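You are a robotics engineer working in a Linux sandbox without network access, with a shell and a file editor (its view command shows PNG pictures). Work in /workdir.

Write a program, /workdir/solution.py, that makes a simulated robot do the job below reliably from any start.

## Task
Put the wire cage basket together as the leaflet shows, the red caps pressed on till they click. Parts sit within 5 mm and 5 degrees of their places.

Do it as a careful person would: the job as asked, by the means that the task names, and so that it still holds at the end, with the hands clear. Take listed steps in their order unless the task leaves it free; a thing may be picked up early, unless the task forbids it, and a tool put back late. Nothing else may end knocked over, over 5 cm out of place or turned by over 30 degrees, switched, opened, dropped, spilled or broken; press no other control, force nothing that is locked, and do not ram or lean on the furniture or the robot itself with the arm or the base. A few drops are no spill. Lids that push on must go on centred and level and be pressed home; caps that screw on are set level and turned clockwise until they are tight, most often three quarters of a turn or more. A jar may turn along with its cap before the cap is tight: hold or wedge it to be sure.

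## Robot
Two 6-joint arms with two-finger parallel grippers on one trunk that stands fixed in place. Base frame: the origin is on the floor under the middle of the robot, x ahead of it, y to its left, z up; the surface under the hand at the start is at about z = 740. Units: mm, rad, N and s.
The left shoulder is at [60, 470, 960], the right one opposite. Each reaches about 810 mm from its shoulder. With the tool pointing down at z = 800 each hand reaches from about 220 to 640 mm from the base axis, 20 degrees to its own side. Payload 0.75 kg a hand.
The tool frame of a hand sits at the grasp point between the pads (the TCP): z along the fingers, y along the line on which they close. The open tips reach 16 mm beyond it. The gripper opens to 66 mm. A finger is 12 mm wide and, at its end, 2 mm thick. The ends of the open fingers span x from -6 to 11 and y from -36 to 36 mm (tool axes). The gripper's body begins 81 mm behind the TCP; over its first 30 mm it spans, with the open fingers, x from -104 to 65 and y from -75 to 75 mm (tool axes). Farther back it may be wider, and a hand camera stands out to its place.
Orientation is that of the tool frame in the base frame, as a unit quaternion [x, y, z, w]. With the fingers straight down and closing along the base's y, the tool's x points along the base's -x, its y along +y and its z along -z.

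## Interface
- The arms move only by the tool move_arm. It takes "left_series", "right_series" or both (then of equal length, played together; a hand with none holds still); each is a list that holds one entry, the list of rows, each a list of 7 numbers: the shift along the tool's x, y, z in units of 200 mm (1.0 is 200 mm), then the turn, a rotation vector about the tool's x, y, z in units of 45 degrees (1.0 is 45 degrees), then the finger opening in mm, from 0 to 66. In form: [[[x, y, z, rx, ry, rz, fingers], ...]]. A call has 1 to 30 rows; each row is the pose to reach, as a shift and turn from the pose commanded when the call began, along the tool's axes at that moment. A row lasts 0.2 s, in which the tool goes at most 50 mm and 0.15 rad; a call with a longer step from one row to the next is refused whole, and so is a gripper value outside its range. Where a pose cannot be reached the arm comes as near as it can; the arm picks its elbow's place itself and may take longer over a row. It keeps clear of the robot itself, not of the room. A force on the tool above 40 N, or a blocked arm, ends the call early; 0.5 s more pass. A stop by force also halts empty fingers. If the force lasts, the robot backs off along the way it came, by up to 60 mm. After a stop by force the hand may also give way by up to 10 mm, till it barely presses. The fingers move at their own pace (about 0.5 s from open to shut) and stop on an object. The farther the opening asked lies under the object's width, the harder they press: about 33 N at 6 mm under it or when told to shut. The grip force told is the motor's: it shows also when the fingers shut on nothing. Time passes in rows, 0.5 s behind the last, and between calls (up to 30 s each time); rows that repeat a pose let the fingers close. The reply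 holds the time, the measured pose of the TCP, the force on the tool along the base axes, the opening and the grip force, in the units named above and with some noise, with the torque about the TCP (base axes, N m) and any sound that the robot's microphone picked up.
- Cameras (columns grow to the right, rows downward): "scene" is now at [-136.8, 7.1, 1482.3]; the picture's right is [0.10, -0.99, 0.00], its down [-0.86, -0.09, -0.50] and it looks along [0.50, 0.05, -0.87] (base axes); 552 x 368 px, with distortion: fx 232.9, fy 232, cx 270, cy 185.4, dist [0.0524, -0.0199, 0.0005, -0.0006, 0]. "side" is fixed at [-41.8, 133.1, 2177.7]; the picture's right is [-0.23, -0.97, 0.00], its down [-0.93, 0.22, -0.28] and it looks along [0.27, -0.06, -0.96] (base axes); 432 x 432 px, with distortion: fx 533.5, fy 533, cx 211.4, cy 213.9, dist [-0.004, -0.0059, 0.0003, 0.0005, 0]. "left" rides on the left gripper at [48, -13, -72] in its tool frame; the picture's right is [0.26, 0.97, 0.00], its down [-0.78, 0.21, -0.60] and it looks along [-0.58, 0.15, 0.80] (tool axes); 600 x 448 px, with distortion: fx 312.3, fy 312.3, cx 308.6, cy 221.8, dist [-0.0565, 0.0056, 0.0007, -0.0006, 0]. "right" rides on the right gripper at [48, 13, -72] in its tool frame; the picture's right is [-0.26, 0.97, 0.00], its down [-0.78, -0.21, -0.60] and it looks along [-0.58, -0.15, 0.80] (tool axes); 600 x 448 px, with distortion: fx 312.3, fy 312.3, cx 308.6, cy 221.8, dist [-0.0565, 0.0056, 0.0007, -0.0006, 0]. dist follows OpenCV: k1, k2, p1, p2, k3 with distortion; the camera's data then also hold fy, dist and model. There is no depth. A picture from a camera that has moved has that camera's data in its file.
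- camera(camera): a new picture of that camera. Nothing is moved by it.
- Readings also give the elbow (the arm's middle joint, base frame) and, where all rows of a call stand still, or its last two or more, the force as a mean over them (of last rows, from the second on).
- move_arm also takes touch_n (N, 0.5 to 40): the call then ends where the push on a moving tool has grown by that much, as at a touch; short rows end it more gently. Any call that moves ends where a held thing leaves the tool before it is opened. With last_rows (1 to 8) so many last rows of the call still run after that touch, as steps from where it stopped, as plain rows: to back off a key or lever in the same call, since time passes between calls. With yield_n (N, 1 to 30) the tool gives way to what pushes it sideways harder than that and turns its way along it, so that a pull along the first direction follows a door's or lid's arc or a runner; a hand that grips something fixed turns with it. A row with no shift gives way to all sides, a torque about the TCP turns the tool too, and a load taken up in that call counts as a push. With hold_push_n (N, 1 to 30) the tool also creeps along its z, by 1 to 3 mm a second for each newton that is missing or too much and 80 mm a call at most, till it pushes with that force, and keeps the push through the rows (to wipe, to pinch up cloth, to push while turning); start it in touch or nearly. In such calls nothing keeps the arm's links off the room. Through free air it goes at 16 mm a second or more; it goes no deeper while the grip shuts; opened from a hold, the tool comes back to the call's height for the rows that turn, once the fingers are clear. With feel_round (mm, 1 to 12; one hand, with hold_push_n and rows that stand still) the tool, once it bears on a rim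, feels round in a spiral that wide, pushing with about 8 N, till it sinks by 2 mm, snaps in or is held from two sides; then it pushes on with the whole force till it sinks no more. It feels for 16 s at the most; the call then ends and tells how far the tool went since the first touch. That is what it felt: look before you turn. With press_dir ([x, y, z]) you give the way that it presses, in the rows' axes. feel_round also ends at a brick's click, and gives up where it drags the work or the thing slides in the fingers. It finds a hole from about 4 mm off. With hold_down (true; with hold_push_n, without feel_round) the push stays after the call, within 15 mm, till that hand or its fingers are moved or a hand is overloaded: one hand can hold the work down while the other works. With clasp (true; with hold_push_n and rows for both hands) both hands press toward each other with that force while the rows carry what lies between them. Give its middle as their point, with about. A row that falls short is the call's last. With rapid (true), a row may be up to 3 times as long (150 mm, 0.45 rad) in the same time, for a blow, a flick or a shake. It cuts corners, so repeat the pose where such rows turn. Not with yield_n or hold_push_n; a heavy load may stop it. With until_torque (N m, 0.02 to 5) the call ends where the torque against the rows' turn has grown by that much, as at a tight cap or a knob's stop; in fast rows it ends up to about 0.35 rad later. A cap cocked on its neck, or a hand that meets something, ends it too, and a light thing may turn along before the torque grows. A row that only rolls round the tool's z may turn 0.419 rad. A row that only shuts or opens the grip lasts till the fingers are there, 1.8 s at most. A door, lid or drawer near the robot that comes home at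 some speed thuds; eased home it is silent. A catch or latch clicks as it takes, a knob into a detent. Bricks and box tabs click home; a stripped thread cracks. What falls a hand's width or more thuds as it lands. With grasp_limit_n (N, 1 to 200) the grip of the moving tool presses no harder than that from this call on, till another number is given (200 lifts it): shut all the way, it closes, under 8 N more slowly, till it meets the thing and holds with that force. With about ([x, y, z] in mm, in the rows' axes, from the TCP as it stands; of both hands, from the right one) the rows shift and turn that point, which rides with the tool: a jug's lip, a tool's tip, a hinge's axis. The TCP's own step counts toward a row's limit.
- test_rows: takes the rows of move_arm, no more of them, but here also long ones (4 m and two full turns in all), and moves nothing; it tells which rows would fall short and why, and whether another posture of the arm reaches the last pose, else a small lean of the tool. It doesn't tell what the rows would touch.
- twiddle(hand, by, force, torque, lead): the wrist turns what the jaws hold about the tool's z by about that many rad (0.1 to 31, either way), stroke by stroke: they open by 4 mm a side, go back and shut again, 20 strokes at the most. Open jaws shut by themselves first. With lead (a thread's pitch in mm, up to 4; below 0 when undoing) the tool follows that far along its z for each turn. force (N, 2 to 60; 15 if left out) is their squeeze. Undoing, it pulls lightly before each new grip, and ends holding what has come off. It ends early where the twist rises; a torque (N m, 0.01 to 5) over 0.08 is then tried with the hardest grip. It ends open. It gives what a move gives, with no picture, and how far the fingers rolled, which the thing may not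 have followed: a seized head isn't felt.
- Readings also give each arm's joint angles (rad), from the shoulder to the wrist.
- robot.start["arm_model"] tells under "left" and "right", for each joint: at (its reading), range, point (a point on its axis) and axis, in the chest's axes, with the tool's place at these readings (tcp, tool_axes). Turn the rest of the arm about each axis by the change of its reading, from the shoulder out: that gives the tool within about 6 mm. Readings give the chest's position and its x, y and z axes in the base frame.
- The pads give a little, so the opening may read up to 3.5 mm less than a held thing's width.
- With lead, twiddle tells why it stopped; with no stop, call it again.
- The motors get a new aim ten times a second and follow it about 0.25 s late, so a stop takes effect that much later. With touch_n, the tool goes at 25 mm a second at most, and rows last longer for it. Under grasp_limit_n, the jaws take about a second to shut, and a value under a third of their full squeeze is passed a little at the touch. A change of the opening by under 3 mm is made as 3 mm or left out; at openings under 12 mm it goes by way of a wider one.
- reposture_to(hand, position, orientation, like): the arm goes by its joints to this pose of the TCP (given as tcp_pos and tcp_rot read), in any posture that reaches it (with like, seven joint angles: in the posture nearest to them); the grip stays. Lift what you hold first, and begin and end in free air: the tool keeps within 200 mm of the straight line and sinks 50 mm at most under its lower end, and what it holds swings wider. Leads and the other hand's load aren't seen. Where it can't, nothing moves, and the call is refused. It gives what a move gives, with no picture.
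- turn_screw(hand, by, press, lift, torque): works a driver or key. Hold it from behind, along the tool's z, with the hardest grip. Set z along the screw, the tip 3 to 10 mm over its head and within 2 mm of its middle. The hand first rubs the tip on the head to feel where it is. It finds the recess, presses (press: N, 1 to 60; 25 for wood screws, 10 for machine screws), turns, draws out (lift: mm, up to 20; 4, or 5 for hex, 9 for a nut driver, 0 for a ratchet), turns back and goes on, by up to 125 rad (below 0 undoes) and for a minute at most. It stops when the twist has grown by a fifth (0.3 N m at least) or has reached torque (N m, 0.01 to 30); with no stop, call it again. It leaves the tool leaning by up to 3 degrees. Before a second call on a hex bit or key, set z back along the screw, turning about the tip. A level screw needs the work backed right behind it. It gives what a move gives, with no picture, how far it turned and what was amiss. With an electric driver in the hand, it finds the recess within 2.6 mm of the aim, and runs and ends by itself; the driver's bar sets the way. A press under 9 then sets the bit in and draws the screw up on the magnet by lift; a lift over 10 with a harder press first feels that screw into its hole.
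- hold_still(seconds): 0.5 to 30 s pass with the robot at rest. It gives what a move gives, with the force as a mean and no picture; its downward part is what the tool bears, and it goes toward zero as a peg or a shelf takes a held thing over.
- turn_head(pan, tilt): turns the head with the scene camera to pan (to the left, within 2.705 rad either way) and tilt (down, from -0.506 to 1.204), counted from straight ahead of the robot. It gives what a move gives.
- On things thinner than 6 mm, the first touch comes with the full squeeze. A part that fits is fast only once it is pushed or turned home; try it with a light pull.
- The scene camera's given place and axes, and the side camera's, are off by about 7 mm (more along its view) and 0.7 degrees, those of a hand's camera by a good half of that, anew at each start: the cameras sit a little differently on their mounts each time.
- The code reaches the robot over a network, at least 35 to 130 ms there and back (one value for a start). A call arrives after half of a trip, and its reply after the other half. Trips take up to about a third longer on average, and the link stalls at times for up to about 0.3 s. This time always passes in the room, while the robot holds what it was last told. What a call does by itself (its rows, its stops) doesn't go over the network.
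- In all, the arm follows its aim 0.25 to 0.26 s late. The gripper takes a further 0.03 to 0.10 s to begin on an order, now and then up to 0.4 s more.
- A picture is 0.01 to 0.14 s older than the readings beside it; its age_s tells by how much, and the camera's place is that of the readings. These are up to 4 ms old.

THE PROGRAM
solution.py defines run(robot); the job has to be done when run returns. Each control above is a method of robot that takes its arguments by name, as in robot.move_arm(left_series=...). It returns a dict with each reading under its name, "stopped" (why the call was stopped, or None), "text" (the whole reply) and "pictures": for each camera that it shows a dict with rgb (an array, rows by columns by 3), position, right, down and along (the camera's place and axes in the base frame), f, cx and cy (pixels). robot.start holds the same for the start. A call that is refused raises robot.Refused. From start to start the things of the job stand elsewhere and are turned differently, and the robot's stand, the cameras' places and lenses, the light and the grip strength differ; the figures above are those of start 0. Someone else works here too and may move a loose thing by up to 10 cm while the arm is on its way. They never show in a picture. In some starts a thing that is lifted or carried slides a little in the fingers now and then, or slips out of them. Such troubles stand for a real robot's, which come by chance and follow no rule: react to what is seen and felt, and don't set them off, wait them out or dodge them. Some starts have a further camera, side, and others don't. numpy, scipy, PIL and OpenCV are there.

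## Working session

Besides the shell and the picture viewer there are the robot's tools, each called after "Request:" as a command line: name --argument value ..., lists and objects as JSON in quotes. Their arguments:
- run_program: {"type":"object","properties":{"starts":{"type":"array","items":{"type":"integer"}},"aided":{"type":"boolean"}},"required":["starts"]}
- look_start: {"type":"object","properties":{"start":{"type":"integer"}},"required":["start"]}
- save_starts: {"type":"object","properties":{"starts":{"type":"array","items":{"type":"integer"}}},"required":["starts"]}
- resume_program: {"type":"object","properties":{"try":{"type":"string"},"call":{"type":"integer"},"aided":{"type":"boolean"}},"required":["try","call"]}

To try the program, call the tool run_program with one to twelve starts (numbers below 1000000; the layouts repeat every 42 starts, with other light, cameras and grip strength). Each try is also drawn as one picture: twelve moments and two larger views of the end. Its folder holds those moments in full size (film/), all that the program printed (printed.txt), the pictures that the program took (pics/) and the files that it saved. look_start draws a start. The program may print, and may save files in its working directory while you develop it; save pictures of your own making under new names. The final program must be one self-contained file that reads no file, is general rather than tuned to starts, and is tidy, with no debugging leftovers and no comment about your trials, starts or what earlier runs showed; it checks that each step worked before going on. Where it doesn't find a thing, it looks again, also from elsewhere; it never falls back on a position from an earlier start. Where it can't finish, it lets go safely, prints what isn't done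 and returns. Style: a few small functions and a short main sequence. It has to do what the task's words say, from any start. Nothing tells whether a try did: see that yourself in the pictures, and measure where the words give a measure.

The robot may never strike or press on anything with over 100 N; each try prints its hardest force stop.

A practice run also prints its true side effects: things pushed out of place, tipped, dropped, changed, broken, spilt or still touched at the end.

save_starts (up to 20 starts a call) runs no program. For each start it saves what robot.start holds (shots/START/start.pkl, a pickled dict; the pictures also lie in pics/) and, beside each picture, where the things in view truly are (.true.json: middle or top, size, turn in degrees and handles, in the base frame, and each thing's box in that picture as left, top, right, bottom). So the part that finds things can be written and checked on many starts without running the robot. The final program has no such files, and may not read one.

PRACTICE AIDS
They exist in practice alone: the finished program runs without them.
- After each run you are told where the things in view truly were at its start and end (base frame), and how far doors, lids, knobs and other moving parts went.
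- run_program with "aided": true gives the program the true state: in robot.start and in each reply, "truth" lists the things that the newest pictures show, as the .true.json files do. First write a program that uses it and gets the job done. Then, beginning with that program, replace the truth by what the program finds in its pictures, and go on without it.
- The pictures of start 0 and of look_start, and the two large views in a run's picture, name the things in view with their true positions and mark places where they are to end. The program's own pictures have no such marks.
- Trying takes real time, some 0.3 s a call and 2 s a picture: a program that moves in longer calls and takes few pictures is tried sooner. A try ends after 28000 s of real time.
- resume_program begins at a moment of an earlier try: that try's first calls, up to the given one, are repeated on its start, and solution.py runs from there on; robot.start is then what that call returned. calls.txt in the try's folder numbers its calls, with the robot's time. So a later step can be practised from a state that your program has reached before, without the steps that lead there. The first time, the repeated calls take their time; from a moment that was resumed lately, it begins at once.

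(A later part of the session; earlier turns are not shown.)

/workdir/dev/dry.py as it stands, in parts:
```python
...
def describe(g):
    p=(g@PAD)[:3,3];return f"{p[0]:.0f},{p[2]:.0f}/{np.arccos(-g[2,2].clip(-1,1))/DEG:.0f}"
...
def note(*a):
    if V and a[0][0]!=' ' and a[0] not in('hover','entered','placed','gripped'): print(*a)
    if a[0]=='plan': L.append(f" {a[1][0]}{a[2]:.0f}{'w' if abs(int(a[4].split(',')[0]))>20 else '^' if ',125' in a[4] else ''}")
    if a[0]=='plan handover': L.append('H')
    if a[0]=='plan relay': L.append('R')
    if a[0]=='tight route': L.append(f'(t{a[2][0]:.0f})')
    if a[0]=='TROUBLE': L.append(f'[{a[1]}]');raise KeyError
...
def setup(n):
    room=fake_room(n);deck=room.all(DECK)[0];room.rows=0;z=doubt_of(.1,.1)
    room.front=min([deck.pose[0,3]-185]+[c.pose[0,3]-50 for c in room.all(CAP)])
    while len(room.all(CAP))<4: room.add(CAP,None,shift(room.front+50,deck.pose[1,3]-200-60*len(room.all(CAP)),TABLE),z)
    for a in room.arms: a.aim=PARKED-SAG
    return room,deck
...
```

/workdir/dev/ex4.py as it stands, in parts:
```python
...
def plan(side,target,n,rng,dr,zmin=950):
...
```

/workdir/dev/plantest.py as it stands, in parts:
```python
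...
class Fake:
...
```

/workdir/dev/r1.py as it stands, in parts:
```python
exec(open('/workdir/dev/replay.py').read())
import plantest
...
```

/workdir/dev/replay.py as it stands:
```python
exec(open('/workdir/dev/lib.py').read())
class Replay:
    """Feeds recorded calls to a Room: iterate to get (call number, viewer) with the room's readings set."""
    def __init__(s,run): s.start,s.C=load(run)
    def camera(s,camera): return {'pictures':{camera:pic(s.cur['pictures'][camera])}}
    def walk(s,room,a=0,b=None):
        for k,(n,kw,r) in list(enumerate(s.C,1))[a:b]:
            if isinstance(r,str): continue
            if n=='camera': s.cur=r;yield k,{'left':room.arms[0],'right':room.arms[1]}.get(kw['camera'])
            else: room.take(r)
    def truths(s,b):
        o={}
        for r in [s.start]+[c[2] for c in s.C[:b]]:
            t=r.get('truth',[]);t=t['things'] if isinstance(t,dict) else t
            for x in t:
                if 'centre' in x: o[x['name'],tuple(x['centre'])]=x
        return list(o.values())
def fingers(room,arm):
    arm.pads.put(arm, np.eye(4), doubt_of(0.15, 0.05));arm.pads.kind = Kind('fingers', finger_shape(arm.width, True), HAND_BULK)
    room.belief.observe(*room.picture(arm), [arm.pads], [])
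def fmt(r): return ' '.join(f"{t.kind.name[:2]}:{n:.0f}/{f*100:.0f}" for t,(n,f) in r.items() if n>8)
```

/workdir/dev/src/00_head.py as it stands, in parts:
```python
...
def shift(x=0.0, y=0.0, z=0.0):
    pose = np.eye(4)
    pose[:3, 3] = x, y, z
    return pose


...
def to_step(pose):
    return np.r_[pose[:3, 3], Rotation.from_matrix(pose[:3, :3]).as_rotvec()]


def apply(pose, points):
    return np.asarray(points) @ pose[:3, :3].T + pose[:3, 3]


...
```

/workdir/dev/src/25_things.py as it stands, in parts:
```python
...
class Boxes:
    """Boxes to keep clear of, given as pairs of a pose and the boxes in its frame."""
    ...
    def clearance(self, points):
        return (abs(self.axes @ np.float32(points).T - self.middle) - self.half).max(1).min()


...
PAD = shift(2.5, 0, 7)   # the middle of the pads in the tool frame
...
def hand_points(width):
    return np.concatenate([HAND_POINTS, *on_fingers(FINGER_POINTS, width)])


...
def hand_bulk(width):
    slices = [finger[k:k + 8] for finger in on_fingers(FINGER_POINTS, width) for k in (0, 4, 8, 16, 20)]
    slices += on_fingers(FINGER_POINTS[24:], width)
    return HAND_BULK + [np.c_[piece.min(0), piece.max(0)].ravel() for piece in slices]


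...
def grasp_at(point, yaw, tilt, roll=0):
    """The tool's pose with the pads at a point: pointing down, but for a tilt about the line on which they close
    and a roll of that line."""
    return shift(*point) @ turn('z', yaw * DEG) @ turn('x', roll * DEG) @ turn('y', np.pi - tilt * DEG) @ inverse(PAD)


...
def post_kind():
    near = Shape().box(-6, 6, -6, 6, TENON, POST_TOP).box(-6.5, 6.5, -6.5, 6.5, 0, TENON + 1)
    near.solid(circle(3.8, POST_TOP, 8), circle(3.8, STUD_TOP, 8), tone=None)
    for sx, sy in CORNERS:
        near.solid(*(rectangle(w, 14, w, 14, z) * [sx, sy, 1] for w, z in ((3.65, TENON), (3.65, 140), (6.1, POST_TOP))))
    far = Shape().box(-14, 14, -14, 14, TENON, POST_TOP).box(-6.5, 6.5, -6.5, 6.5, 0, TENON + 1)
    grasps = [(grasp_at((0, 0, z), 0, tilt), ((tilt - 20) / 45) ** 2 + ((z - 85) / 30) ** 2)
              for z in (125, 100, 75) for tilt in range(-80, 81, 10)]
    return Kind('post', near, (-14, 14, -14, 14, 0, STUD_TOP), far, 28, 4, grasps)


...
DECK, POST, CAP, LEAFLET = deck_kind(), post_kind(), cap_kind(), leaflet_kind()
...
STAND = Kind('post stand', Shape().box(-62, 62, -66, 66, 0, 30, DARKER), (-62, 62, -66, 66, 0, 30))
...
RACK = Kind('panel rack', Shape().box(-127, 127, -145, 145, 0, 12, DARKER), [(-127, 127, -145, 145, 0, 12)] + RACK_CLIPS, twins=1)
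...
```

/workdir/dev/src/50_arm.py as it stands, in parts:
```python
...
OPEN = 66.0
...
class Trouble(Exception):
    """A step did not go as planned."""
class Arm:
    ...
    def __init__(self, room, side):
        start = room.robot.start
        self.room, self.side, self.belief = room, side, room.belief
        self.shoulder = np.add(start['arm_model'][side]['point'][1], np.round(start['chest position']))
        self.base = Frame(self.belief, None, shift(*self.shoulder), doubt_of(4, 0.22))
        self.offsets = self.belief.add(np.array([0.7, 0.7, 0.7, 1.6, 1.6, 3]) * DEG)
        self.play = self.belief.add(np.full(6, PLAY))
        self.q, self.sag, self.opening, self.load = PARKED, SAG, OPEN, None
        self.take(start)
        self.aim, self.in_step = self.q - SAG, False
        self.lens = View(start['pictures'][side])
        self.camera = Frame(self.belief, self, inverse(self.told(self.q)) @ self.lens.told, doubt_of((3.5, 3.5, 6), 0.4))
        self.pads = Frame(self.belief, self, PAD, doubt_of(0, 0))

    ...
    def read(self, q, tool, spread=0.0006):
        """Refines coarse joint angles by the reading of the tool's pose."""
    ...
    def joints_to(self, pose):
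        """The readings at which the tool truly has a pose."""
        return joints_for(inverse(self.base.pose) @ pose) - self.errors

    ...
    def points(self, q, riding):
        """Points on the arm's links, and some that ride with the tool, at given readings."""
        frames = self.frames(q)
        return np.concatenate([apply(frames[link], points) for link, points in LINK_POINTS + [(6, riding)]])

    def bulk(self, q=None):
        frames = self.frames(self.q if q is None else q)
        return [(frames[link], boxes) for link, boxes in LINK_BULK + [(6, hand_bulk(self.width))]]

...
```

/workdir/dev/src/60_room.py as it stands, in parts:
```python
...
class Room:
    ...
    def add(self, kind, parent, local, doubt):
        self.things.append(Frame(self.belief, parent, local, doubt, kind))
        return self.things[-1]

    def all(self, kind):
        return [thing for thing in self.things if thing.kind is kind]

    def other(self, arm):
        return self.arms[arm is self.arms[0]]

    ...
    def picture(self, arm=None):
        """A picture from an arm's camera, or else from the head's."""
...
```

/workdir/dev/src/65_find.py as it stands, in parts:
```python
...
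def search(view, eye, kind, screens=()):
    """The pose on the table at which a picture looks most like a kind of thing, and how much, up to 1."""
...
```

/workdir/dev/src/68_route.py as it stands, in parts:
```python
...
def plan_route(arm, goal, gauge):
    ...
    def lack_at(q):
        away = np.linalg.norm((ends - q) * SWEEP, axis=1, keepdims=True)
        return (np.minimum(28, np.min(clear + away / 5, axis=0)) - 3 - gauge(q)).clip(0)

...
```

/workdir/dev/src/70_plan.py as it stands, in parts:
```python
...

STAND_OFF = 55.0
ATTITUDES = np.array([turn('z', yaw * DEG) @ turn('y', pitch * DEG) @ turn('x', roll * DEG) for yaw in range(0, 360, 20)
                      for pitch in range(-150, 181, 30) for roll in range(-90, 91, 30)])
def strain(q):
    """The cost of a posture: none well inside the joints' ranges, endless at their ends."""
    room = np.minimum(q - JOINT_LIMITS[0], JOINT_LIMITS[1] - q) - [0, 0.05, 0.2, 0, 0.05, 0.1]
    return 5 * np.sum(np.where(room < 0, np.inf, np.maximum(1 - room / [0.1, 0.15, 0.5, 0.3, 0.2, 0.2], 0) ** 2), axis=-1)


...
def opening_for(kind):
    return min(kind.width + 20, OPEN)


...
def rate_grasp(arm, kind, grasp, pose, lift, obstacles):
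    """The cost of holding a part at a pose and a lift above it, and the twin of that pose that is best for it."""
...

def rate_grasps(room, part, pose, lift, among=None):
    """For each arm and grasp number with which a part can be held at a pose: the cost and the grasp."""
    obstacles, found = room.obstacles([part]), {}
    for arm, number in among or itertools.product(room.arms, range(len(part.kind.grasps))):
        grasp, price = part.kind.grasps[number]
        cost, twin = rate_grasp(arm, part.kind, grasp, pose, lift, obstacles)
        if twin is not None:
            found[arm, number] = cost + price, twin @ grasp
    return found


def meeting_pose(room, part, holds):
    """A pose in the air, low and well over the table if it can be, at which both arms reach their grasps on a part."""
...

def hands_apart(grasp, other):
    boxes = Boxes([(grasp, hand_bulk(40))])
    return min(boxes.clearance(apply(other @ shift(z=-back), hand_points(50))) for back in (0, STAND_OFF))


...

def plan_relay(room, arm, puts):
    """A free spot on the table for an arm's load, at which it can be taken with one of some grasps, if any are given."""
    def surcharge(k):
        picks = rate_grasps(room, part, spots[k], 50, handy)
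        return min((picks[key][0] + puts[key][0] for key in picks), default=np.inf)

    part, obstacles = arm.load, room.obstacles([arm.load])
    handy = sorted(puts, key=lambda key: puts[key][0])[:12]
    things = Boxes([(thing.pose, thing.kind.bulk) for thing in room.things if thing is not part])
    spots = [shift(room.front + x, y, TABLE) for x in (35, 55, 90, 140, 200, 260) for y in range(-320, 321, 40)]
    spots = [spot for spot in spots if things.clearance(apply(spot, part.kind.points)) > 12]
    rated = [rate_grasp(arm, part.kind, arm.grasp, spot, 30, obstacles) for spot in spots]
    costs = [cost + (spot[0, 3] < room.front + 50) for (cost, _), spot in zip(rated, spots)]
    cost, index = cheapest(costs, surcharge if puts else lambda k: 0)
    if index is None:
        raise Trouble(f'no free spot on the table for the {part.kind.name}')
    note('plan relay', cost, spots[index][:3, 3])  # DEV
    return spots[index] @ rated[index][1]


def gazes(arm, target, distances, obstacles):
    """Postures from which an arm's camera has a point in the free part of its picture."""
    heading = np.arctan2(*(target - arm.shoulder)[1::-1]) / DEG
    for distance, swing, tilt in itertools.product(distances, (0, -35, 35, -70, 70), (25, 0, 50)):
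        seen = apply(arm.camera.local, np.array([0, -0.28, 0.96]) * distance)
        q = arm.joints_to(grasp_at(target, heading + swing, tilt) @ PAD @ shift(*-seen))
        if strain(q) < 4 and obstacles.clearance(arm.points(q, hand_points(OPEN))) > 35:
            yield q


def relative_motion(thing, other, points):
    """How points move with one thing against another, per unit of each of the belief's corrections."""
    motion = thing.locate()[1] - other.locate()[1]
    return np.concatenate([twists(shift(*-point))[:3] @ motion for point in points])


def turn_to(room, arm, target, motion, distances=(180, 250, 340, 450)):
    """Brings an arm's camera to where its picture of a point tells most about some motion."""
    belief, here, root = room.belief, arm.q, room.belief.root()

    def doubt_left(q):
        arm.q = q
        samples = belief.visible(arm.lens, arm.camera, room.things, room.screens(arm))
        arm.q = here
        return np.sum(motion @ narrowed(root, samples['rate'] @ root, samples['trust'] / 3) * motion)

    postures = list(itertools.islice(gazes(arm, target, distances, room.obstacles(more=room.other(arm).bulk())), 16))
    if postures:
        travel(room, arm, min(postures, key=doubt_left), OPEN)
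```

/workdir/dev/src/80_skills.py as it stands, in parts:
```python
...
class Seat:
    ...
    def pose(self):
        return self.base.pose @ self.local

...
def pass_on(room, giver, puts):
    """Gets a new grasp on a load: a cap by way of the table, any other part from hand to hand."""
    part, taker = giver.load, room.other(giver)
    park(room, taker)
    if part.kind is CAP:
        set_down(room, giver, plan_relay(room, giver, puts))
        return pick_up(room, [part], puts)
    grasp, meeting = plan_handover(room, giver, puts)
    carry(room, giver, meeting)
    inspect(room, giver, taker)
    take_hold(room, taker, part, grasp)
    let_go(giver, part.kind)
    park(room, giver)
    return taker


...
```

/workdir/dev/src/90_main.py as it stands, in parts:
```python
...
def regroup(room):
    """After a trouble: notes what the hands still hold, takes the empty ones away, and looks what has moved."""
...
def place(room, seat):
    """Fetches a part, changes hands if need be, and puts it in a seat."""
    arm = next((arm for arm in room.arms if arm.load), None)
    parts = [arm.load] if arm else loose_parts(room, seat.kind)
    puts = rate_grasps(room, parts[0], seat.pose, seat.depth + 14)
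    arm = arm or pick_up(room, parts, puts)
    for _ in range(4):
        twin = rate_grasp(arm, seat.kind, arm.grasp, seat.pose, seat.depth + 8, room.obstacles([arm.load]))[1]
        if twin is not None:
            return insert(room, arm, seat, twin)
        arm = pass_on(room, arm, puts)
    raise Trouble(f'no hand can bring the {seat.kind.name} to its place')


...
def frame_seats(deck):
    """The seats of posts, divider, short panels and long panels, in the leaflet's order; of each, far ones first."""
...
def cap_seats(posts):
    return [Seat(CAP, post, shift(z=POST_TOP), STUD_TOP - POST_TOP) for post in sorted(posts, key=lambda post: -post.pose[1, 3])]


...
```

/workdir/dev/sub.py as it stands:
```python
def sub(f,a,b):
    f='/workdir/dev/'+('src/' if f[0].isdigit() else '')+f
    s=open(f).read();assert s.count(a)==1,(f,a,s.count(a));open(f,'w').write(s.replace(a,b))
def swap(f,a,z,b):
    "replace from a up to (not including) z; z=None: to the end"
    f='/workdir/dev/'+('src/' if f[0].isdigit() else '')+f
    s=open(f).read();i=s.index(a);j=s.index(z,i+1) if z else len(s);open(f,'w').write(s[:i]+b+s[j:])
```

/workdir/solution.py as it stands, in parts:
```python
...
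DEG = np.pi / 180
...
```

```bash
cd /workdir/dev; export OMP_NUM_THREADS=1 OPENBLAS_NUM_THREADS=1; python3 - <<'EOF'
import dry
from dry import *
room,deck=setup(7);print([(t.kind.name,t.pose[:3,3]) for t in room.things],room.wall,room.front)
s=frame_seats(deck)[0];print(s.pose)
p=rate_grasps(room,room.all(POST)[0],s.pose,36);print([(k[0].side,k[1],round(v[0],1)) for k,v in p.items()])
print([(t['name'],t['centre'],t.get('yaw')) for t in truths(7)])
EOF
```

```text
[('deck', array([473.,  75., 740.])), ('cap', array([ 359., -143.,  740.])), ('cap', array([ 662., -308.,  740.])), ('cap', array([ 568., -303.,  740.])), ('cap', array([319., -22., 740.])), ('post stand', array([ 552., -189.,  740.])), ('panel rack', array([451., 388., 740.])), ('post', array([ 510.8, -154.4,  748. ])), ('post', array([ 590.7, -151.6,  748. ])), ('post', array([ 513.3, -226.4,  748. ])), ('post', array([ 593.2, -223.6,  748. ])), ('divider', array([321.3, 397.1, 752. ])), ('short panel', array([386.2, 392.5, 752. ])), ('short panel', array([451., 388., 752.])), ('long panel', array([515.8, 383.5, 752. ])), ('long panel', array([580.7, 378.9, 752. ]))] 950 269.0
[[  0.   1.   0. 561.]
 [ -1.   0.   0. 203.]
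 [  0.   0.   1. 750.]
 [  0.   0.   0.   1.]]
[('left', 0, np.float64(8.0)), ('left', 1, np.float64(6.3)), ('left', 2, np.float64(5.2)), ('left', 3, np.float64(4.2)), ('left', 4, np.float64(3.6)), ('left', 5, np.float64(3.0)), ('left', 6, np.float64(2.6)), ('left', 7, np.float64(2.2)), ('left', 8, np.float64(3.8)), ('left', 9, np.float64(1.8)), ('left', 10, np.float64(1.8)), ('left', 11, np.float64(1.8)), ('left', 12, np.float64(2.0)), ('left', 13, np.float64(2.2)), ('left', 14, np.float64(3.0)), ('left', 15, np.float64(3.5)), ('left', 16, np.float64(4.2)), ('left', 18, np.float64(6.6)), ('left', 19, np.float64(3.7)), ('left', 20, np.float64(3.0)), ('left', 21, np.float64(2.4)), ('left', 22, np.float64(1.9)), ('left', 23, np.float64(1.1)), ('left', 24, np.float64(0.7)), ('left', 25, np.float64(1.5)), ('left', 26, np.float64(0.3)), ('left', 27, np.float64(0.2)), ('left', 28, np.float64(0.3)), ('left', 29, np.float64(0.9)), ('left', 30, np.float64(1.1)), ('left', 31, np.float64(1.5)), ('left', 32, np.float64(2.0)), ('left', 33, np.float64(2.6)), ('left', 36, np.float64(5.8)), ('left', 37, np.float64(2.9)), ('left', 38, np.float64(2.3)), ('left', 39, np.float64(1.8)), ('left', 40, np.float64(0.2)), ('left', 41, np.float64(0.8)), ('left', 42, np.float64(0.7)), ('left', 43, np.float64(0.8)), ('left', 44, np.float64(1.0)), ('left', 45, np.float64(1.3)), ('left', 46, np.float64(2.0)), ('left', 47, np.float64(4.4))]
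[('basket deck', [473.0, 75.0, 774.0], -90.0), ('corner post', [591.0, -152.0, 825.0], -88.0), ('corner post', [593.0, -224.0, 825.0], -88.0), ('corner post', [511.0, -154.0, 825.0], -88.0), ('corner post', [513.0, -226.0, 825.0], -88.0), ('long wire panel', [582.0, 378.0, 813.0], -94.0), ('long wire panel', [517.0, 383.0, 813.0], -94.0), ('short wire panel', [452.0, 388.0, 813.0], -94.0), ('short wire panel', [387.0, 392.0, 813.0], -94.0), ('low wire divider', [322.0, 397.0, 800.0], -94.0), ('post cap', [359.0, -143.0, 749.0], -150.0), ('post cap', [662.0, -308.0, 749.0], 10.0), ('post cap', [568.0, -303.0, 749.0], -67.0), ('post cap', [319.0, -22.0, 749.0], 41.0), ('post stand', [552.0, -189.0, 755.0], -88.0), ('panel rack', [451.0, 388.0, 765.0], -94.0)]
```

```bash
cd /workdir/dev; export OMP_NUM_THREADS=1 OPENBLAS_NUM_THREADS=1; python3 - <<'EOF'
from dry import *
room,deck=setup(7)
np.set_printoptions(precision=0)
T2=range(-20,121,20)
print(list(T2))
for z1,z2 in ((75,125),(75,100),(100,100),(100,125),(50,100),(50,125)):
  for t1 in (0,20,40,60,80):
    print(z1,t1,z2,[int(max(hands_apart(grasp_at((0,0,z1),0,t1),tw@grasp_at((0,0,z2),0,t2)) for tw in POST.twins)) for t2 in T2])
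EOF
```

```text
[-20, 0, 20, 40, 60, 80, 100, 120]
75 0 125 [-30, -33, -29, -28, -8, -6, -6, -6]
75 20 125 [-17, -25, -27, -14, -10, -8, -7, -4]
75 40 125 [-17, -17, -16, -4, -2, -1, -4, -1]
75 60 125 [-2, -11, 8, 6, 8, 8, 6, 8]
75 80 125 [16, 13, 16, 18, 14, 16, 18, 9]
75 0 100 [-30, -29, -29, -29, -6, -4, -2, 1]
75 20 100 [-17, -28, -21, -14, -12, -4, -2, -1]
75 40 100 [-17, -17, -16, -16, -1, -4, -4, -2]
75 60 100 [-1, -16, -11, -4, -3, -1, -4, -3]
75 80 100 [2, 3, 3, -1, 0, 1, 0, -1]
100 0 100 [-27, -33, -23, -29, -5, 0, 6, 9]
100 20 100 [-19, -23, -23, -16, -9, -3, 1, 6]
100 40 100 [-17, -22, -16, -16, -5, -5, -1, 0]
100 60 100 [-5, -16, -16, -5, -5, -4, -3, -2]
100 80 100 [-4, -1, -5, -3, -4, -4, -3, -4]
100 0 125 [-30, -29, -29, -29, -6, -4, -2, 1]
100 20 125 [-17, -28, -21, -14, -12, -4, -2, -1]
100 40 125 [-17, -17, -16, -16, -1, -4, -4, -2]
100 60 125 [-1, -16, -11, -4, -3, -1, -4, -3]
100 80 125 [2, 3, 3, -1, 0, 1, 0, -1]
50 0 100 [-30, -33, -29, -28, -8, -6, -6, -6]
50 20 100 [-17, -25, -27, -14, -10, -8, -7, -4]
50 40 100 [-17, -17, -16, -4, -2, -1, -4, -1]
50 60 100 [-2, -11, 8, 6, 8, 8, 6, 8]
50 80 100 [16, 13, 16, 18, 14, 16, 18, 9]
50 0 125 [-30, -29, -29, -25, -9, -8, -4, -7]
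50 20 125 [-14, -28, -21, -14, -11, -6, -8, -6]
50 40 125 [-13, -16, -8, 4, 4, 3, 4, 6]
50 60 125 [18, 0, 19, 21, 20, 21, 23, 22]
50 80 125 [31, 30, 31, 33, 30, 31, 34, 22]
```

```bash
cd /workdir/dev; export OMP_NUM_THREADS=1 OPENBLAS_NUM_THREADS=1; python3 - <<'EOF'
from sub import *
sub('25_things.py','''((tilt - 20) / 45) ** 2 + ((z - 85) / 30) ** 2)
              for z in (125, 100, 75) for tilt in range(-80, 81, 10)]''','''((tilt - 20) / 50) ** 2 + ((z - 80) / 32) ** 2)
              for z in (125, 100, 75, 50) for tilt in range(-130, 131, 10)]''')
swap('70_plan.py','def hands_apart','def plan_relay','''def hands_apart(kind, grasp, other, gap):
    boxes = Boxes([(grasp, hand_bulk(kind.width + 10))])
    stages = (0, opening_for(kind)), (STAND_OFF, OPEN)
    return all(boxes.clearance(apply(other @ shift(z=-back), hand_points(width))) > gap for back, width in stages)


def plan_meeting(room, part, giver, held, grasp, gap):
    """The twin of a grasp with which the other arm can take a part over, and the part's pose for that; or None."""
    for twin in part.kind.twins:
        if hands_apart(part.kind, held, twin @ grasp, gap):
            pose = meeting_pose(room, part, [(giver, held), (room.other(giver), twin @ grasp)])
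            if pose is not None:
                return twin @ grasp, pose


def plan_handover(room, part, giver, held, puts, gap):
    """A meeting after which the other arm can place a part, or else hand it back for that; or None."""
    kind, ranked = part.kind, sorted(puts, key=lambda key: puts[key][0])
    lasts = [twin @ puts[key][1] for key in ranked if key[0] is giver for twin in kind.twins][:60]
    middles = (grasp for grasp, _ in sorted(kind.grasps, key=lambda entry: entry[1])
               if any(hands_apart(kind, held, twin @ grasp, gap) for twin in kind.twins)
               and any(hands_apart(kind, grasp, last, HAND_GAP) for last in lasts))
    grasps = itertools.chain((puts[key][1] for key in ranked if key[0] is not giver), middles)
    return next(filter(None, (plan_meeting(room, part, giver, held, grasp, gap) for grasp in grasps)), None)


def plan_pick(room, parts, puts):
    """Which of some parts to pick up, and the arm and grasp for that, given the grasps that can put it in place."""
    picks = [(cost, part, *key, grasp) for part in parts for key, (cost, grasp) in rate_grasps(room, part, part.pose, 50).items()]
    plans = []
    for (cost, part, arm, number, grasp), (key, (more, last)) in itertools.product(picks, puts.items()):
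        if key == (arm, number):
            plans.append((cost + more - part.kind.grasps[number][1], part, arm, grasp, None))
        elif key[0] is not arm and part.kind is not CAP:
            plans.append((cost + more + 5, part, arm, grasp, last))
    for rank, (cost, part, arm, grasp, last) in enumerate(sorted(plans, key=lambda plan: plan[0])):
        if last is None or rank < 5000 and plan_meeting(room, part, arm, grasp, last, HAND_GAP):
            note('plan', part.kind.name, cost, arm.side, describe(grasp), last is not None)  # DEV
            return part, arm, grasp
    for cost, part, arm, number, grasp in sorted(picks, key=lambda pick: pick[0])[:60]:
        if part.kind is CAP or plan_handover(room, part, arm, grasp, puts, HAND_GAP):
            note('plan', part.kind.name, 100 + cost, arm.side, describe(grasp))  # DEV
            return part, arm, grasp
    raise Trouble(f'the hands cannot bring a {parts[0].kind.name} to its place')


''')
sub('70_plan.py','STAND_OFF = 55.0\n','STAND_OFF, HAND_GAP = 55.0, 14.0\n')
sub('80_skills.py','''    grasp, meeting = plan_handover(room, giver, puts)
''','''    plan = plan_handover(room, part, giver, giver.grasp, puts, HAND_GAP - 6)
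    if not plan:
        raise Trouble(f'the hands cannot pass the {part.kind.name} on')
    grasp, meeting = plan
    note('plan handover', taker.side, describe(grasp), meeting[:3, 3], meeting[2, :3])  # DEV
''')
EOF
timeout 500 python3 dry.py -v 7
```

```text
plan post 8.174678387641906 right 0,50/80 True
plan handover left 0,100/20 [419.   70.  882.5] [0. 0. 1.]
tight route left [5.3 0. ] 52
plan post 0.1976679947646378 right -0,75/40 False
plan post 6.0664921291023965 right -0,125/70 False
plan post 0.0244140625 right -0,75/20 False
tight route right [6.6 0. ] 88
tight route right [9. 0.] 112
plan divider 2.5817703406187276 left 17,85/48 False
plan short panel 0.0 left 0,109/0 False
plan short panel 6.4637121417413645 left 58,120/49 False
plan long panel 2.5904 left -48,120/33 False
plan long panel 0.9500460555818346 left -17,112/24 False
plan cap 2.891110450029373 left 0,13/10 False
plan cap 8.178963805291197 left 0,13/50 False
plan cap 4.069698929786682 right 0,13/40 False
plan cap 2.3105534578368583 right 0,13/0 False
7  p8H(t5) p0 p6^ p0(t7)(t9) d3 s0 s6w l3w l1 c3 c8 c4 c2 | 630s cpu16
```

```bash
cd /workdir/dev; export OMP_NUM_THREADS=1 OPENBLAS_NUM_THREADS=1; python3 - <<'EOF'
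from sub import *
sub('68_route.py','clear + away / 5','clear + away / 8')
EOF
(timeout 560 python3 dry.py $(seq 0 19) > /tmp/d0.txt 2>&1 &  timeout 560 python3 dry.py $(seq 20 39) > /tmp/d1.txt 2>&1; wait); cat /tmp/d0.txt /tmp/d1.txt
```

```text
0  p8^H p0(t6) p0 p0(t5) d1 s0 s8wH l3w l1 c4 c4 c4 c4 | 659s cpu20
1  p0 p8^H(g2) p0(t5) p4^ d4w s6w s0 l2w l1 c3 c7 c4 c4 | 634s cpu18
2 IndexError('list index out of range') | 0s cpu0
3  p8H p0(t5) p0 p0(t6) d2 s0 s8wH l3w l1 c4 c6 c3[the hands cannot bring a cap to its place]KeyError() | 632s cpu20
4  p8^H p0 p0 p0 d1 s0 s8wH l3w l1 c6 c4 c2 c6 | 677s cpu19
5  p2 p5^(g2) p0 p2 d3 s8wH s0 l2w l1 c8 c4 c4 c2 | 659s cpu18
6 IndexError('list index out of range') | 0s cpu0
7  p8H p0 p6^ p0(t5) d3 s0 s6w l3w l1 c3 c8 c4 c2 | 627s cpu15
8 IndexError('list index out of range') | 0s cpu0
9  p4 p0(t7) p0 p0 d2 s0 s8wH l5w l1 c4 c4 c2 c4(t5) | 647s cpu15
10 IndexError('list index out of range') | 0s cpu0
11  p8^H p0 p1 p0 d1 s0 s8wH l4w l1 c4 c4 c2 c4 | 675s cpu20
12  p8^H p0(t6) p0 p0 d1 s0 s8wH l4w l1 c4 c102R c4 c3 c4 | 702s cpu22
13  p8^H p0 p3 p0 d1 s0 s7w l3w l1 c4 c102R c3 c2 c4 | 674s cpu18
14 IndexError('list index out of range') | 0s cpu0
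15  p8H p0 p0 p0(t7) d1 s6w s0 l1 l3w c4 c10 c4 c4 | 642s cpu17
16  p0 p8^H p0(t7) p0(t7) d3w s8wH s0 l3w l1 c5 c4 c4 c4 | 709s cpu18
17  p8^ p8^H(g1) p1 p9H(t5) d1 s8w s0 l3w l1 c4(g2) c2 c5 c4 | 650s cpu13
18  p8^H p0 p8^ p0(t5) d1 s0 s8wH l3w l1 c8 c102R c2 c4 c3 | 713s cpu20
19  p8^H(g2) p0 p2 p0 d2 s0 s8wH l5w l2w c4 c5 c4 c4 | 653s cpu18
20  p0 p8^H p0(t5) p0 d3w s8wH s1 l6w l1 c4 c4 c4 c4 | 685s cpu17
21  p0 p8H p0(t5) p0 d1 s6 s0 l3w l1 c102[no free spot on the table for the cap]KeyError() | 492s cpu14
22 IndexError('list index out of range') | 0s cpu0
23 IndexError('list index out of range') | 0s cpu0
24 IndexError('list index out of range') | 0s cpu0
25  p8H p0HHHH[no hand can bring the post to its place]KeyError() | 177s cpu8
26 IndexError('list index out of range') | 0s cpu0
27  p8^H(g2) p0 p4^ p0 d3w s0 s7w l3w l1 c2 c7 c2 c4 | 634s cpu16
28  p2 p0(t7) p0 p0 d3w s1 s8wH l7w l3w c4 c3 c4 c5 | 653s cpu18
29  p1(g1) p0 p9H p0(t7) d4w s0 s3 l1 l1 c2(t5) c5 c3 c4 | 652s cpu20
30  p4^ p8^H(g0) p1 p9H d1 s11wH s0 l3w l1 c4 c102R c2 c5 c4 | 737s cpu20
31  p0 p8^H(g2) p0 p0 d2 s8wH s0 l3w l1 c4 c4 c4 c3 | 691s cpu21
32  p0 p8^H p0(t6) p0 d1 s8wH s0 l2w l1 c102R c3 c4 c5 c3 | 694s cpu22
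33  p9H p0(t6) p0 p0 d3w s2 s8wH l8H l3w c3 c5 c4 c4 | 727s cpu22
34  p0 p9H p0(t6) p1 d3 s8wH s1 l3w l1 c102R c3 c4 c4 c4 | 716s cpu23
35  p0 p8H(g2) p0(t6) p1 d2 s8wH s0 l5w l1 c102R c4 c4 c4 c4 | 692s cpu20
36 IndexError('list index out of range') | 0s cpu0
37  p0 p8H p0(t7) p0 d3 s5wH s0 l1 l1 c102R c2 c5 c4 c4 | 694s cpu20
38  p8H p1HHHH[no hand can bring the post to its place]KeyError() | 168s cpu5
39 IndexError('list index out of range') | 0s cpu0
```

```bash
cd /workdir/dev; export OMP_NUM_THREADS=1 OPENBLAS_NUM_THREADS=1; python3 - <<'EOF'
from sub import *
sub('70_plan.py','''def rate_grasps(room, part, pose, lift, among=None):
    """For each arm and grasp number with which a part can be held at a pose: the cost and the grasp."""
    obstacles, found = room.obstacles([part]), {}
    for arm, number in among or itertools.product(room.arms, range(len(part.kind.grasps))):
        grasp, price = part.kind.grasps[number]
        cost, twin = rate_grasp(arm, part.kind, grasp, pose, lift, obstacles)''','''def rate_grasps(room, kind, pose, lift, obstacles, among=None):
    """For each arm and grasp number with which a part can be held at a pose: the cost and the grasp."""
    found = {}
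    for arm, number in among or itertools.product(room.arms, range(len(kind.grasps))):
        grasp, price = kind.grasps[number]
        cost, twin = rate_grasp(arm, kind, grasp, pose, lift, obstacles)''')
sub('70_plan.py''','''for part in parts for key, (cost, grasp) in rate_grasps(room, part, part.pose, 50).items()]''','''for part in parts
             for key, (cost, grasp) in rate_grasps(room, part.kind, part.pose, 50, room.obstacles([part])).items()]''')
sub('70_plan.py','rate_grasps(room, part, spots[k], 50, handy)','rate_grasps(room, part.kind, spots[k], 50, obstacles, handy)')
sub('90_main.py','rate_grasps(room, parts[0], seat.pose, seat.depth + 14)','rate_grasps(room, seat.kind, seat.pose, seat.depth + 14, room.obstacles(parts * (len(parts) == 1)))')
swap('70_plan.py','def gazes','def relative_motion','''def gazes(arm, target, distances, obstacles):
    """Postures from which an arm's camera has a point in the free part of its picture."""
    heading = np.arctan2(*(target - arm.shoulder)[1::-1]) / DEG + arm.belief.random.uniform(-10, 10)
    for distance, swing, tilt in itertools.product(distances, (0, -25, 25, -50, 50, -75, 75), (25, 0, 50, -20)):
        seen = apply(arm.camera.local, np.array([0, -0.28, 0.96]) * distance)
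        q = arm.joints_to(grasp_at(target, heading + swing, tilt) @ PAD @ shift(*-seen))
        if strain(q) < 4 and obstacles.clearance(arm.points(q, hand_points(OPEN))) > 30:
            yield q


''')
sub('70_plan.py','bulk())), 16))','bulk())), 28))')
sub('70_plan.py','(180, 250, 340, 450)','(180, 230, 290, 360, 440, 530)')
EOF
cat > fill_layouts.py <<'EOF'
exec(open('/workdir/dev/replay.py').read())
import plantest
A={}
for n in range(40):
    T=plantest.truths(n)
    for run in glob.glob(f'/workdir/runs/01*_start{n}'):
        for t in Replay(run.split('/')[-1]).truths(36):
            if all(t['name']!=u['name'] or np.linalg.norm(np.subtract(t['centre'],u['centre']))>20 for u in T): T.append(t)
    st=plantest.Fake(n).start;add=[]
    for name,kind in (('basket deck',DECK),('post stand',STAND),('panel rack',RACK)):
        if all(t['name']!=name for t in T):
            sc,P=max((search(v,v.told,kind) for v in map(View,st['pictures'].values())),key=lambda e:e[0] if e[0]==e[0] else 0);add.append((name,round(float(sc),2)))
            if P is not None: T.append(dict(name=name,centre=list(P[:3,3]),yaw=np.arctan2(P[1,0],P[0,0])/DEG))
    if all(t['name']!='leaflet' for t in T):
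        d=[t for t in T if 'deck' in t['name']][0];T.append(dict(name='leaflet',centre=[d['centre'][0]+270,d['centre'][1],873],yaw=-90))
    A[n]=T;print(n,sum('cap' in t['name'] for t in T),add,end=';')
pickle.dump(A,open('/workdir/dev/layouts.pkl','wb'))
EOF
python3 fill_layouts.py 2>/dev/null; sed -i "2i truths=lambda n:pickle.load(open('/workdir/dev/layouts.pkl','rb'))[n]" dry.py
(timeout 560 python3 dry.py 2 3 6 8 10 14 21 30 > /tmp/d0.txt 2>&1 &  timeout 560 python3 dry.py 22 23 24 25 26 36 38 39 > /tmp/d1.txt 2>&1; wait); echo; cat /tmp/d0.txt /tmp/d1.txt
```

```text
0 4 [];1 4 [];2 4 [];3 4 [];4 4 [];5 4 [];6 4 [];7 4 [];8 4 [('post stand', 0.43)];9 4 [];10 4 [];11 4 [];12 4 [];13 4 [];14 4 [('post stand', 0.52)];15 4 [];16 4 [];17 4 [];18 4 [];19 4 [];20 4 [];21 4 [];22 4 [];23 4 [('post stand', 0.6)];24 4 [('post stand', 0.5)];25 4 [];26 4 [('post stand', 0.49)];27 4 [];28 4 [];29 4 [];30 4 [];31 4 [];32 4 [];33 4 [];34 4 [];35 4 [];36 4 [('post stand', 0.5), ('panel rack', 0.55)];37 4 [];38 4 [];39 4 [('post stand', 0.52)];
2 IndexError('list index out of range') | 0s cpu0
3  p8H p0(t5) p0 p0(t6) d2 s0 s8wH l3w l1 c4 c6 c3[the hands cannot bring a cap to its place]KeyError() | 635s cpu20
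6 IndexError('list index out of range') | 0s cpu0
8 IndexError('list index out of range') | 0s cpu0
10 IndexError('list index out of range') | 0s cpu0
14 IndexError('list index out of range') | 0s cpu0
21  p0 p8H(t26)[no free way for the right arm]KeyError() | 105s cpu8
30  p4^ p8^H p1 p9H d1 s11wH s0 l3w l1 c4 c102R c2 c5 c4 | 748s cpu21
22 IndexError('list index out of range') | 0s cpu0
23 IndexError('list index out of range') | 0s cpu0
24 IndexError('list index out of range') | 0s cpu0
25  p8H p0 p0 p0 d2 s1 s8wH l8w l1 c4 c5 c3 c4 | 682s cpu25
26 IndexError('list index out of range') | 0s cpu0
36 IndexError('list index out of range') | 0s cpu0
38  p8H p1 p0 p0 d2 s0 s8wH l5w l1 c4 c4 c4[the hands cannot bring a cap to its place]KeyError() | 621s cpu21
39 IndexError('list index out of range') | 0s cpu0
```

```bash
cd /workdir/dev; export OMP_NUM_THREADS=1 OPENBLAS_NUM_THREADS=1; sed -i '2{h;d};3G' dry.py; head -3 dry.py | cut -c1-60
cat > dbg.py <<'EOF'
from dry import *
import dry,traceback
def go(n):
    room,deck=setup(n)
    try:
        for seat in frame_seats(deck): dry.KIND=seat.kind;regroup(room);place(room,seat)
        for seat in cap_seats(room.all(POST)): dry.KIND=CAP;regroup(room);place(room,seat)
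    except Trouble as e:
        print([f.name for f in traceback.extract_tb(e.__traceback__)],e)
    return room,deck,seat
if __name__=='__main__':
  for n in map(int,sys.argv[1:]):
    room,deck,seat=go(n)
    print(n,room.front,[(t.kind.name,t.pose[:3,3].round(),round(to_step(t.pose)[5]/DEG)) for t in room.things if t.kind in (DECK,STAND,CAP)]);print([(a.q,a.pose[:3,3],a.load) for a in room.arms],seat.pose[:3,3])
EOF
(timeout 560 python3 dry.py 2 6 8 10 14 22 23 24 26 36 39 > /tmp/d0.txt 2>&1 &  timeout 560 python3 dbg.py 3 21 38 > /tmp/d1.txt 2>&1; wait); echo; cat /tmp/d0.txt /tmp/d1.txt
```

```text
"""dry run of all planning: python3 dry.py [-v] layouts"""
exec(open('/workdir/dev/plantest.py').read().split("if __nam
truths=lambda n:pickle.load(open('/workdir/dev/layouts.pkl',

2 [the hands cannot bring a post to its place]KeyError() | 0s cpu5
6  p3 p8H p0 p0 d2 s2 s0 l3w l1 c102R c3 c4 c8[the hands cannot bring a cap to its place]KeyError() | 633s cpu21
8  p8^H(t6) p1(t5) p5^ p2 d3w s8wH s1 l7w l2w c5 c5 c4 c2 | 694s cpu23
10  p0 p13H p1 p2 d5w s8wH s5 l12H l3w c5 c4 c5[the hands cannot bring a cap to its place]KeyError() | 646s cpu18
14  p7^ p8^H p0 p8H d2 s11wH s1 l6w l3w c5 c102R c4 c8 c7 | 704s cpu19
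22  p8H p10H p8H(t5) p0 d1 s0 s3 l3w l2w c3 c4 c4 c5 | 678s cpu19
23  p8^H p1 p0 p0(t7)(t5) d1 s0 s8wH l4w l1 c2(t5) c4 c3 c4 | 671s cpu22
24  p8H p1 p8H p0 d2 s0 s7w l3w l1 c2 c4 c3 c4 | 662s cpu22
26  p0 p9H p0(t5) p2 d3w s8wH s1 l8w l3w c4 c4 c4 c10 | 669s cpu24
36 [the hands cannot bring a post to its place]KeyError() | 0s cpu6
39  p6^ p0(t6) p0(t5) p0(t6) d2 s12wH s1 l2 l6w c3 c5 c2 c4 | 639s cpu19
['go', 'place', 'pick_up', 'plan_pick'] the hands cannot bring a cap to its place
3 224.0 [('deck', array([430., -25., 740.]), -90), ('cap', array([ 274., -155.,  740.]), 79), ('cap', array([342., 103., 897.]), -135), ('cap', array([518., 103., 897.]), -90), ('cap', array([ 342., -153.,  897.]), -165), ('post stand', array([ 508., -330.,  740.]), -89)]
[(array([ 0. , -0.4,  1.6,  0. ,  0.5,  0. ]), array([ 476.2,  470. , 1342.5]), None), (array([ 0. , -0.4,  1.6,  0. ,  0.5,  0. ]), array([ 476.2, -470. , 1342.6]), None)] [ 518. -153.  897.]
['go', 'place', 'insert', 'park', 'travel', 'plan_route'] no free way for the right arm
21 258.0 [('deck', array([443.,  26., 740.]), 8), ('cap', array([ 368., -192.,  740.]), 24), ('cap', array([ 332., -398.,  740.]), -143), ('cap', array([ 497., -468.,  740.]), -44), ('cap', array([ 635., -449.,  740.]), 129), ('post stand', array([ 537., -308.,  740.]), -96)]
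[(array([-0.8,  0.6,  1.2,  0.5,  1.1, -1.1]), array([529.6, 126.8, 932. ]), None), (array([ 1.2,  1. ,  0.9, -0.9,  0.9,  1.4]), array([415. ,  98.9, 869.8]), None)] [557.5 131.  750. ]
['go', 'place', 'pick_up', 'plan_pick'] the hands cannot bring a cap to its place
38 273.0 [('deck', array([496., -17., 740.]), -90), ('cap', array([408., 111., 897.]), -90), ('cap', array([584., 111., 897.]), -135), ('cap', array([ 584., -145.,  897.]), 135), ('cap', array([ 760., -290.,  740.]), 33), ('post stand', array([ 554., -254.,  740.]), -84)]
[(array([ 0. , -0.4,  1.6, -0. ,  0.5,  0. ]), array([ 476.2,  470. , 1342.6]), None), (array([ 0. , -0.4,  1.6,  0. ,  0.5,  0. ]), array([ 476.2, -470. , 1342.6]), None)] [ 408. -145.  897.]
```

```bash
cd /workdir/dev; export OMP_NUM_THREADS=1 OPENBLAS_NUM_THREADS=1; python3 - <<'EOF'
from dry import *
print(Fake(0).start['arm_model']['right']['range'])
for n in (2,36):
    room,deck=setup(n);print(room.wall,[(t.kind.name,t.pose[:3,3].round(),round(to_step(t.pose)[5]/DEG)) for t in room.things if t.kind in (DECK,STAND,LEAFLET,RACK)])
    f=lambda p:' '.join(f"{k[0].side[0]}{describe(v[1])}:{v[0]:.0f}" for k,v in sorted(p.items(),key=lambda e:e[1][0])[:12])
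    for s in frame_seats(deck)[:2]: print(s.pose[:3,3],f(rate_grasps(room,POST,s.pose,36,room.obstacles())))
    for p in room.all(POST): print('pick',p.pose[:3,3],f({k:v for k,v in rate_grasps(room,POST,p.pose,50,room.obstacles([p])).items() if v[1][2,2]>-0.7}))
for n in range(40):
    T=truths(n);L=[t for t in T if t['name']=='leaflet'][0];d=[t for t in T if 'deck' in t['name']][0]
    if 'size' in L: print(n,np.subtract(L['centre'],d['centre'])[:2],end=' ')
EOF
```

```text
[[-3.05433, 3.05433], [-1.81514, 1.22173], [0.0, 0.0], [0.03491, 3.10669], [-3.05433, 3.05433], [-1.8326, 2.19911], [-3.05433, 3.05433]]
882.0 [('deck', array([508., -69., 740.]), 167), ('panel rack', array([518., 310., 740.]), -96), ('post stand', array([ 525., -293.,  740.]), -85), ('leaflet', array([696., -24., 740.]), -91)]
[652.5 -12.  750. ] 
[ 612.9 -183.5  750. ] r0,100/30:0 r0,100/40:1 r0,75/60:1 r0,100/50:1 r0,100/60:1 r0,100/30:1 r0,100/70:2 r0,100/20:2 r0,100/40:2 r0,125/30:2 r0,100/20:2 r0,125/40:2
pick [ 482.  -260.6  748. ] r0,75/50:1 r0,100/50:1 r0,75/50:3 r0,100/50:3 r0,125/50:3 r0,50/50:3 r0,100/60:4 r0,50/60:5 r0,50/50:5 r0,125/50:5 r0,125/60:5 r0,125/60:7
pick [ 561.7 -253.7  748. ] r0,125/50:6 r0,125/60:7
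pick [ 488.3 -332.3  748. ] r0,75/50:0 r0,75/60:1 r0,100/50:1 r0,75/70:1 r0,100/60:1 r0,50/50:1 r0,100/70:1 r0,75/80:1 r0,50/60:2 r0,100/80:2 r0,75/50:2 r0,125/50:2
pick [ 568.  -325.4  748. ] r0,75/50:0 r0,75/60:1 r0,100/50:1 r0,75/70:1 r0,100/60:1 r0,50/50:1 r0,100/70:1 r0,50/60:2 r0,75/50:2 r0,100/80:2 r0,125/50:2 r0,100/50:2
927.0 [('deck', array([567., -17., 740.]), -101), ('post stand', array([ 635., -285.,  740.]), 15), ('panel rack', array([535., 285., 740.]), -90), ('leaflet', array([741., -17., 740.]), -90)]
[677.8  91.9 750. ] l0,100/50:2 l0,125/60:3 l0,100/60:3 l0,125/50:4 l-0,125/70:4 l0,100/50:4 l0,125/60:5 l0,125/50:5 l0,125/70:8
[ 629.  -159.4  750. ] r-0,75/40:0 r0,75/50:0 r-0,100/40:1 r0,75/60:1 r0,100/50:1 r-0,75/30:1 r-0,75/70:1 r0,100/60:1 r-0,50/40:1 r0,50/50:1 r-0,100/70:1 r0,75/40:1
pick [ 610.6 -333.   748. ] 
pick [ 589.9 -255.7  748. ] r0,100/60:5 r0,100/60:7 r0,75/60:7 r0,125/50:7 r0,75/60:7
pick [ 680.1 -314.3  748. ] 
pick [ 659.4 -237.   748. ] 
0 [246. -71.] 1 [238.   8.] 2 [284.  43.] 3 [260.  34.] 5 [279. -87.] 6 [287.   0.] 7 [270. -27.] 9 [247.  94.] 10 [248.  30.] 11 [273.  59.] 15 [287.  16.] 20 [228.  38.] 22 [262.  38.] 39 [290.  36.] 
```

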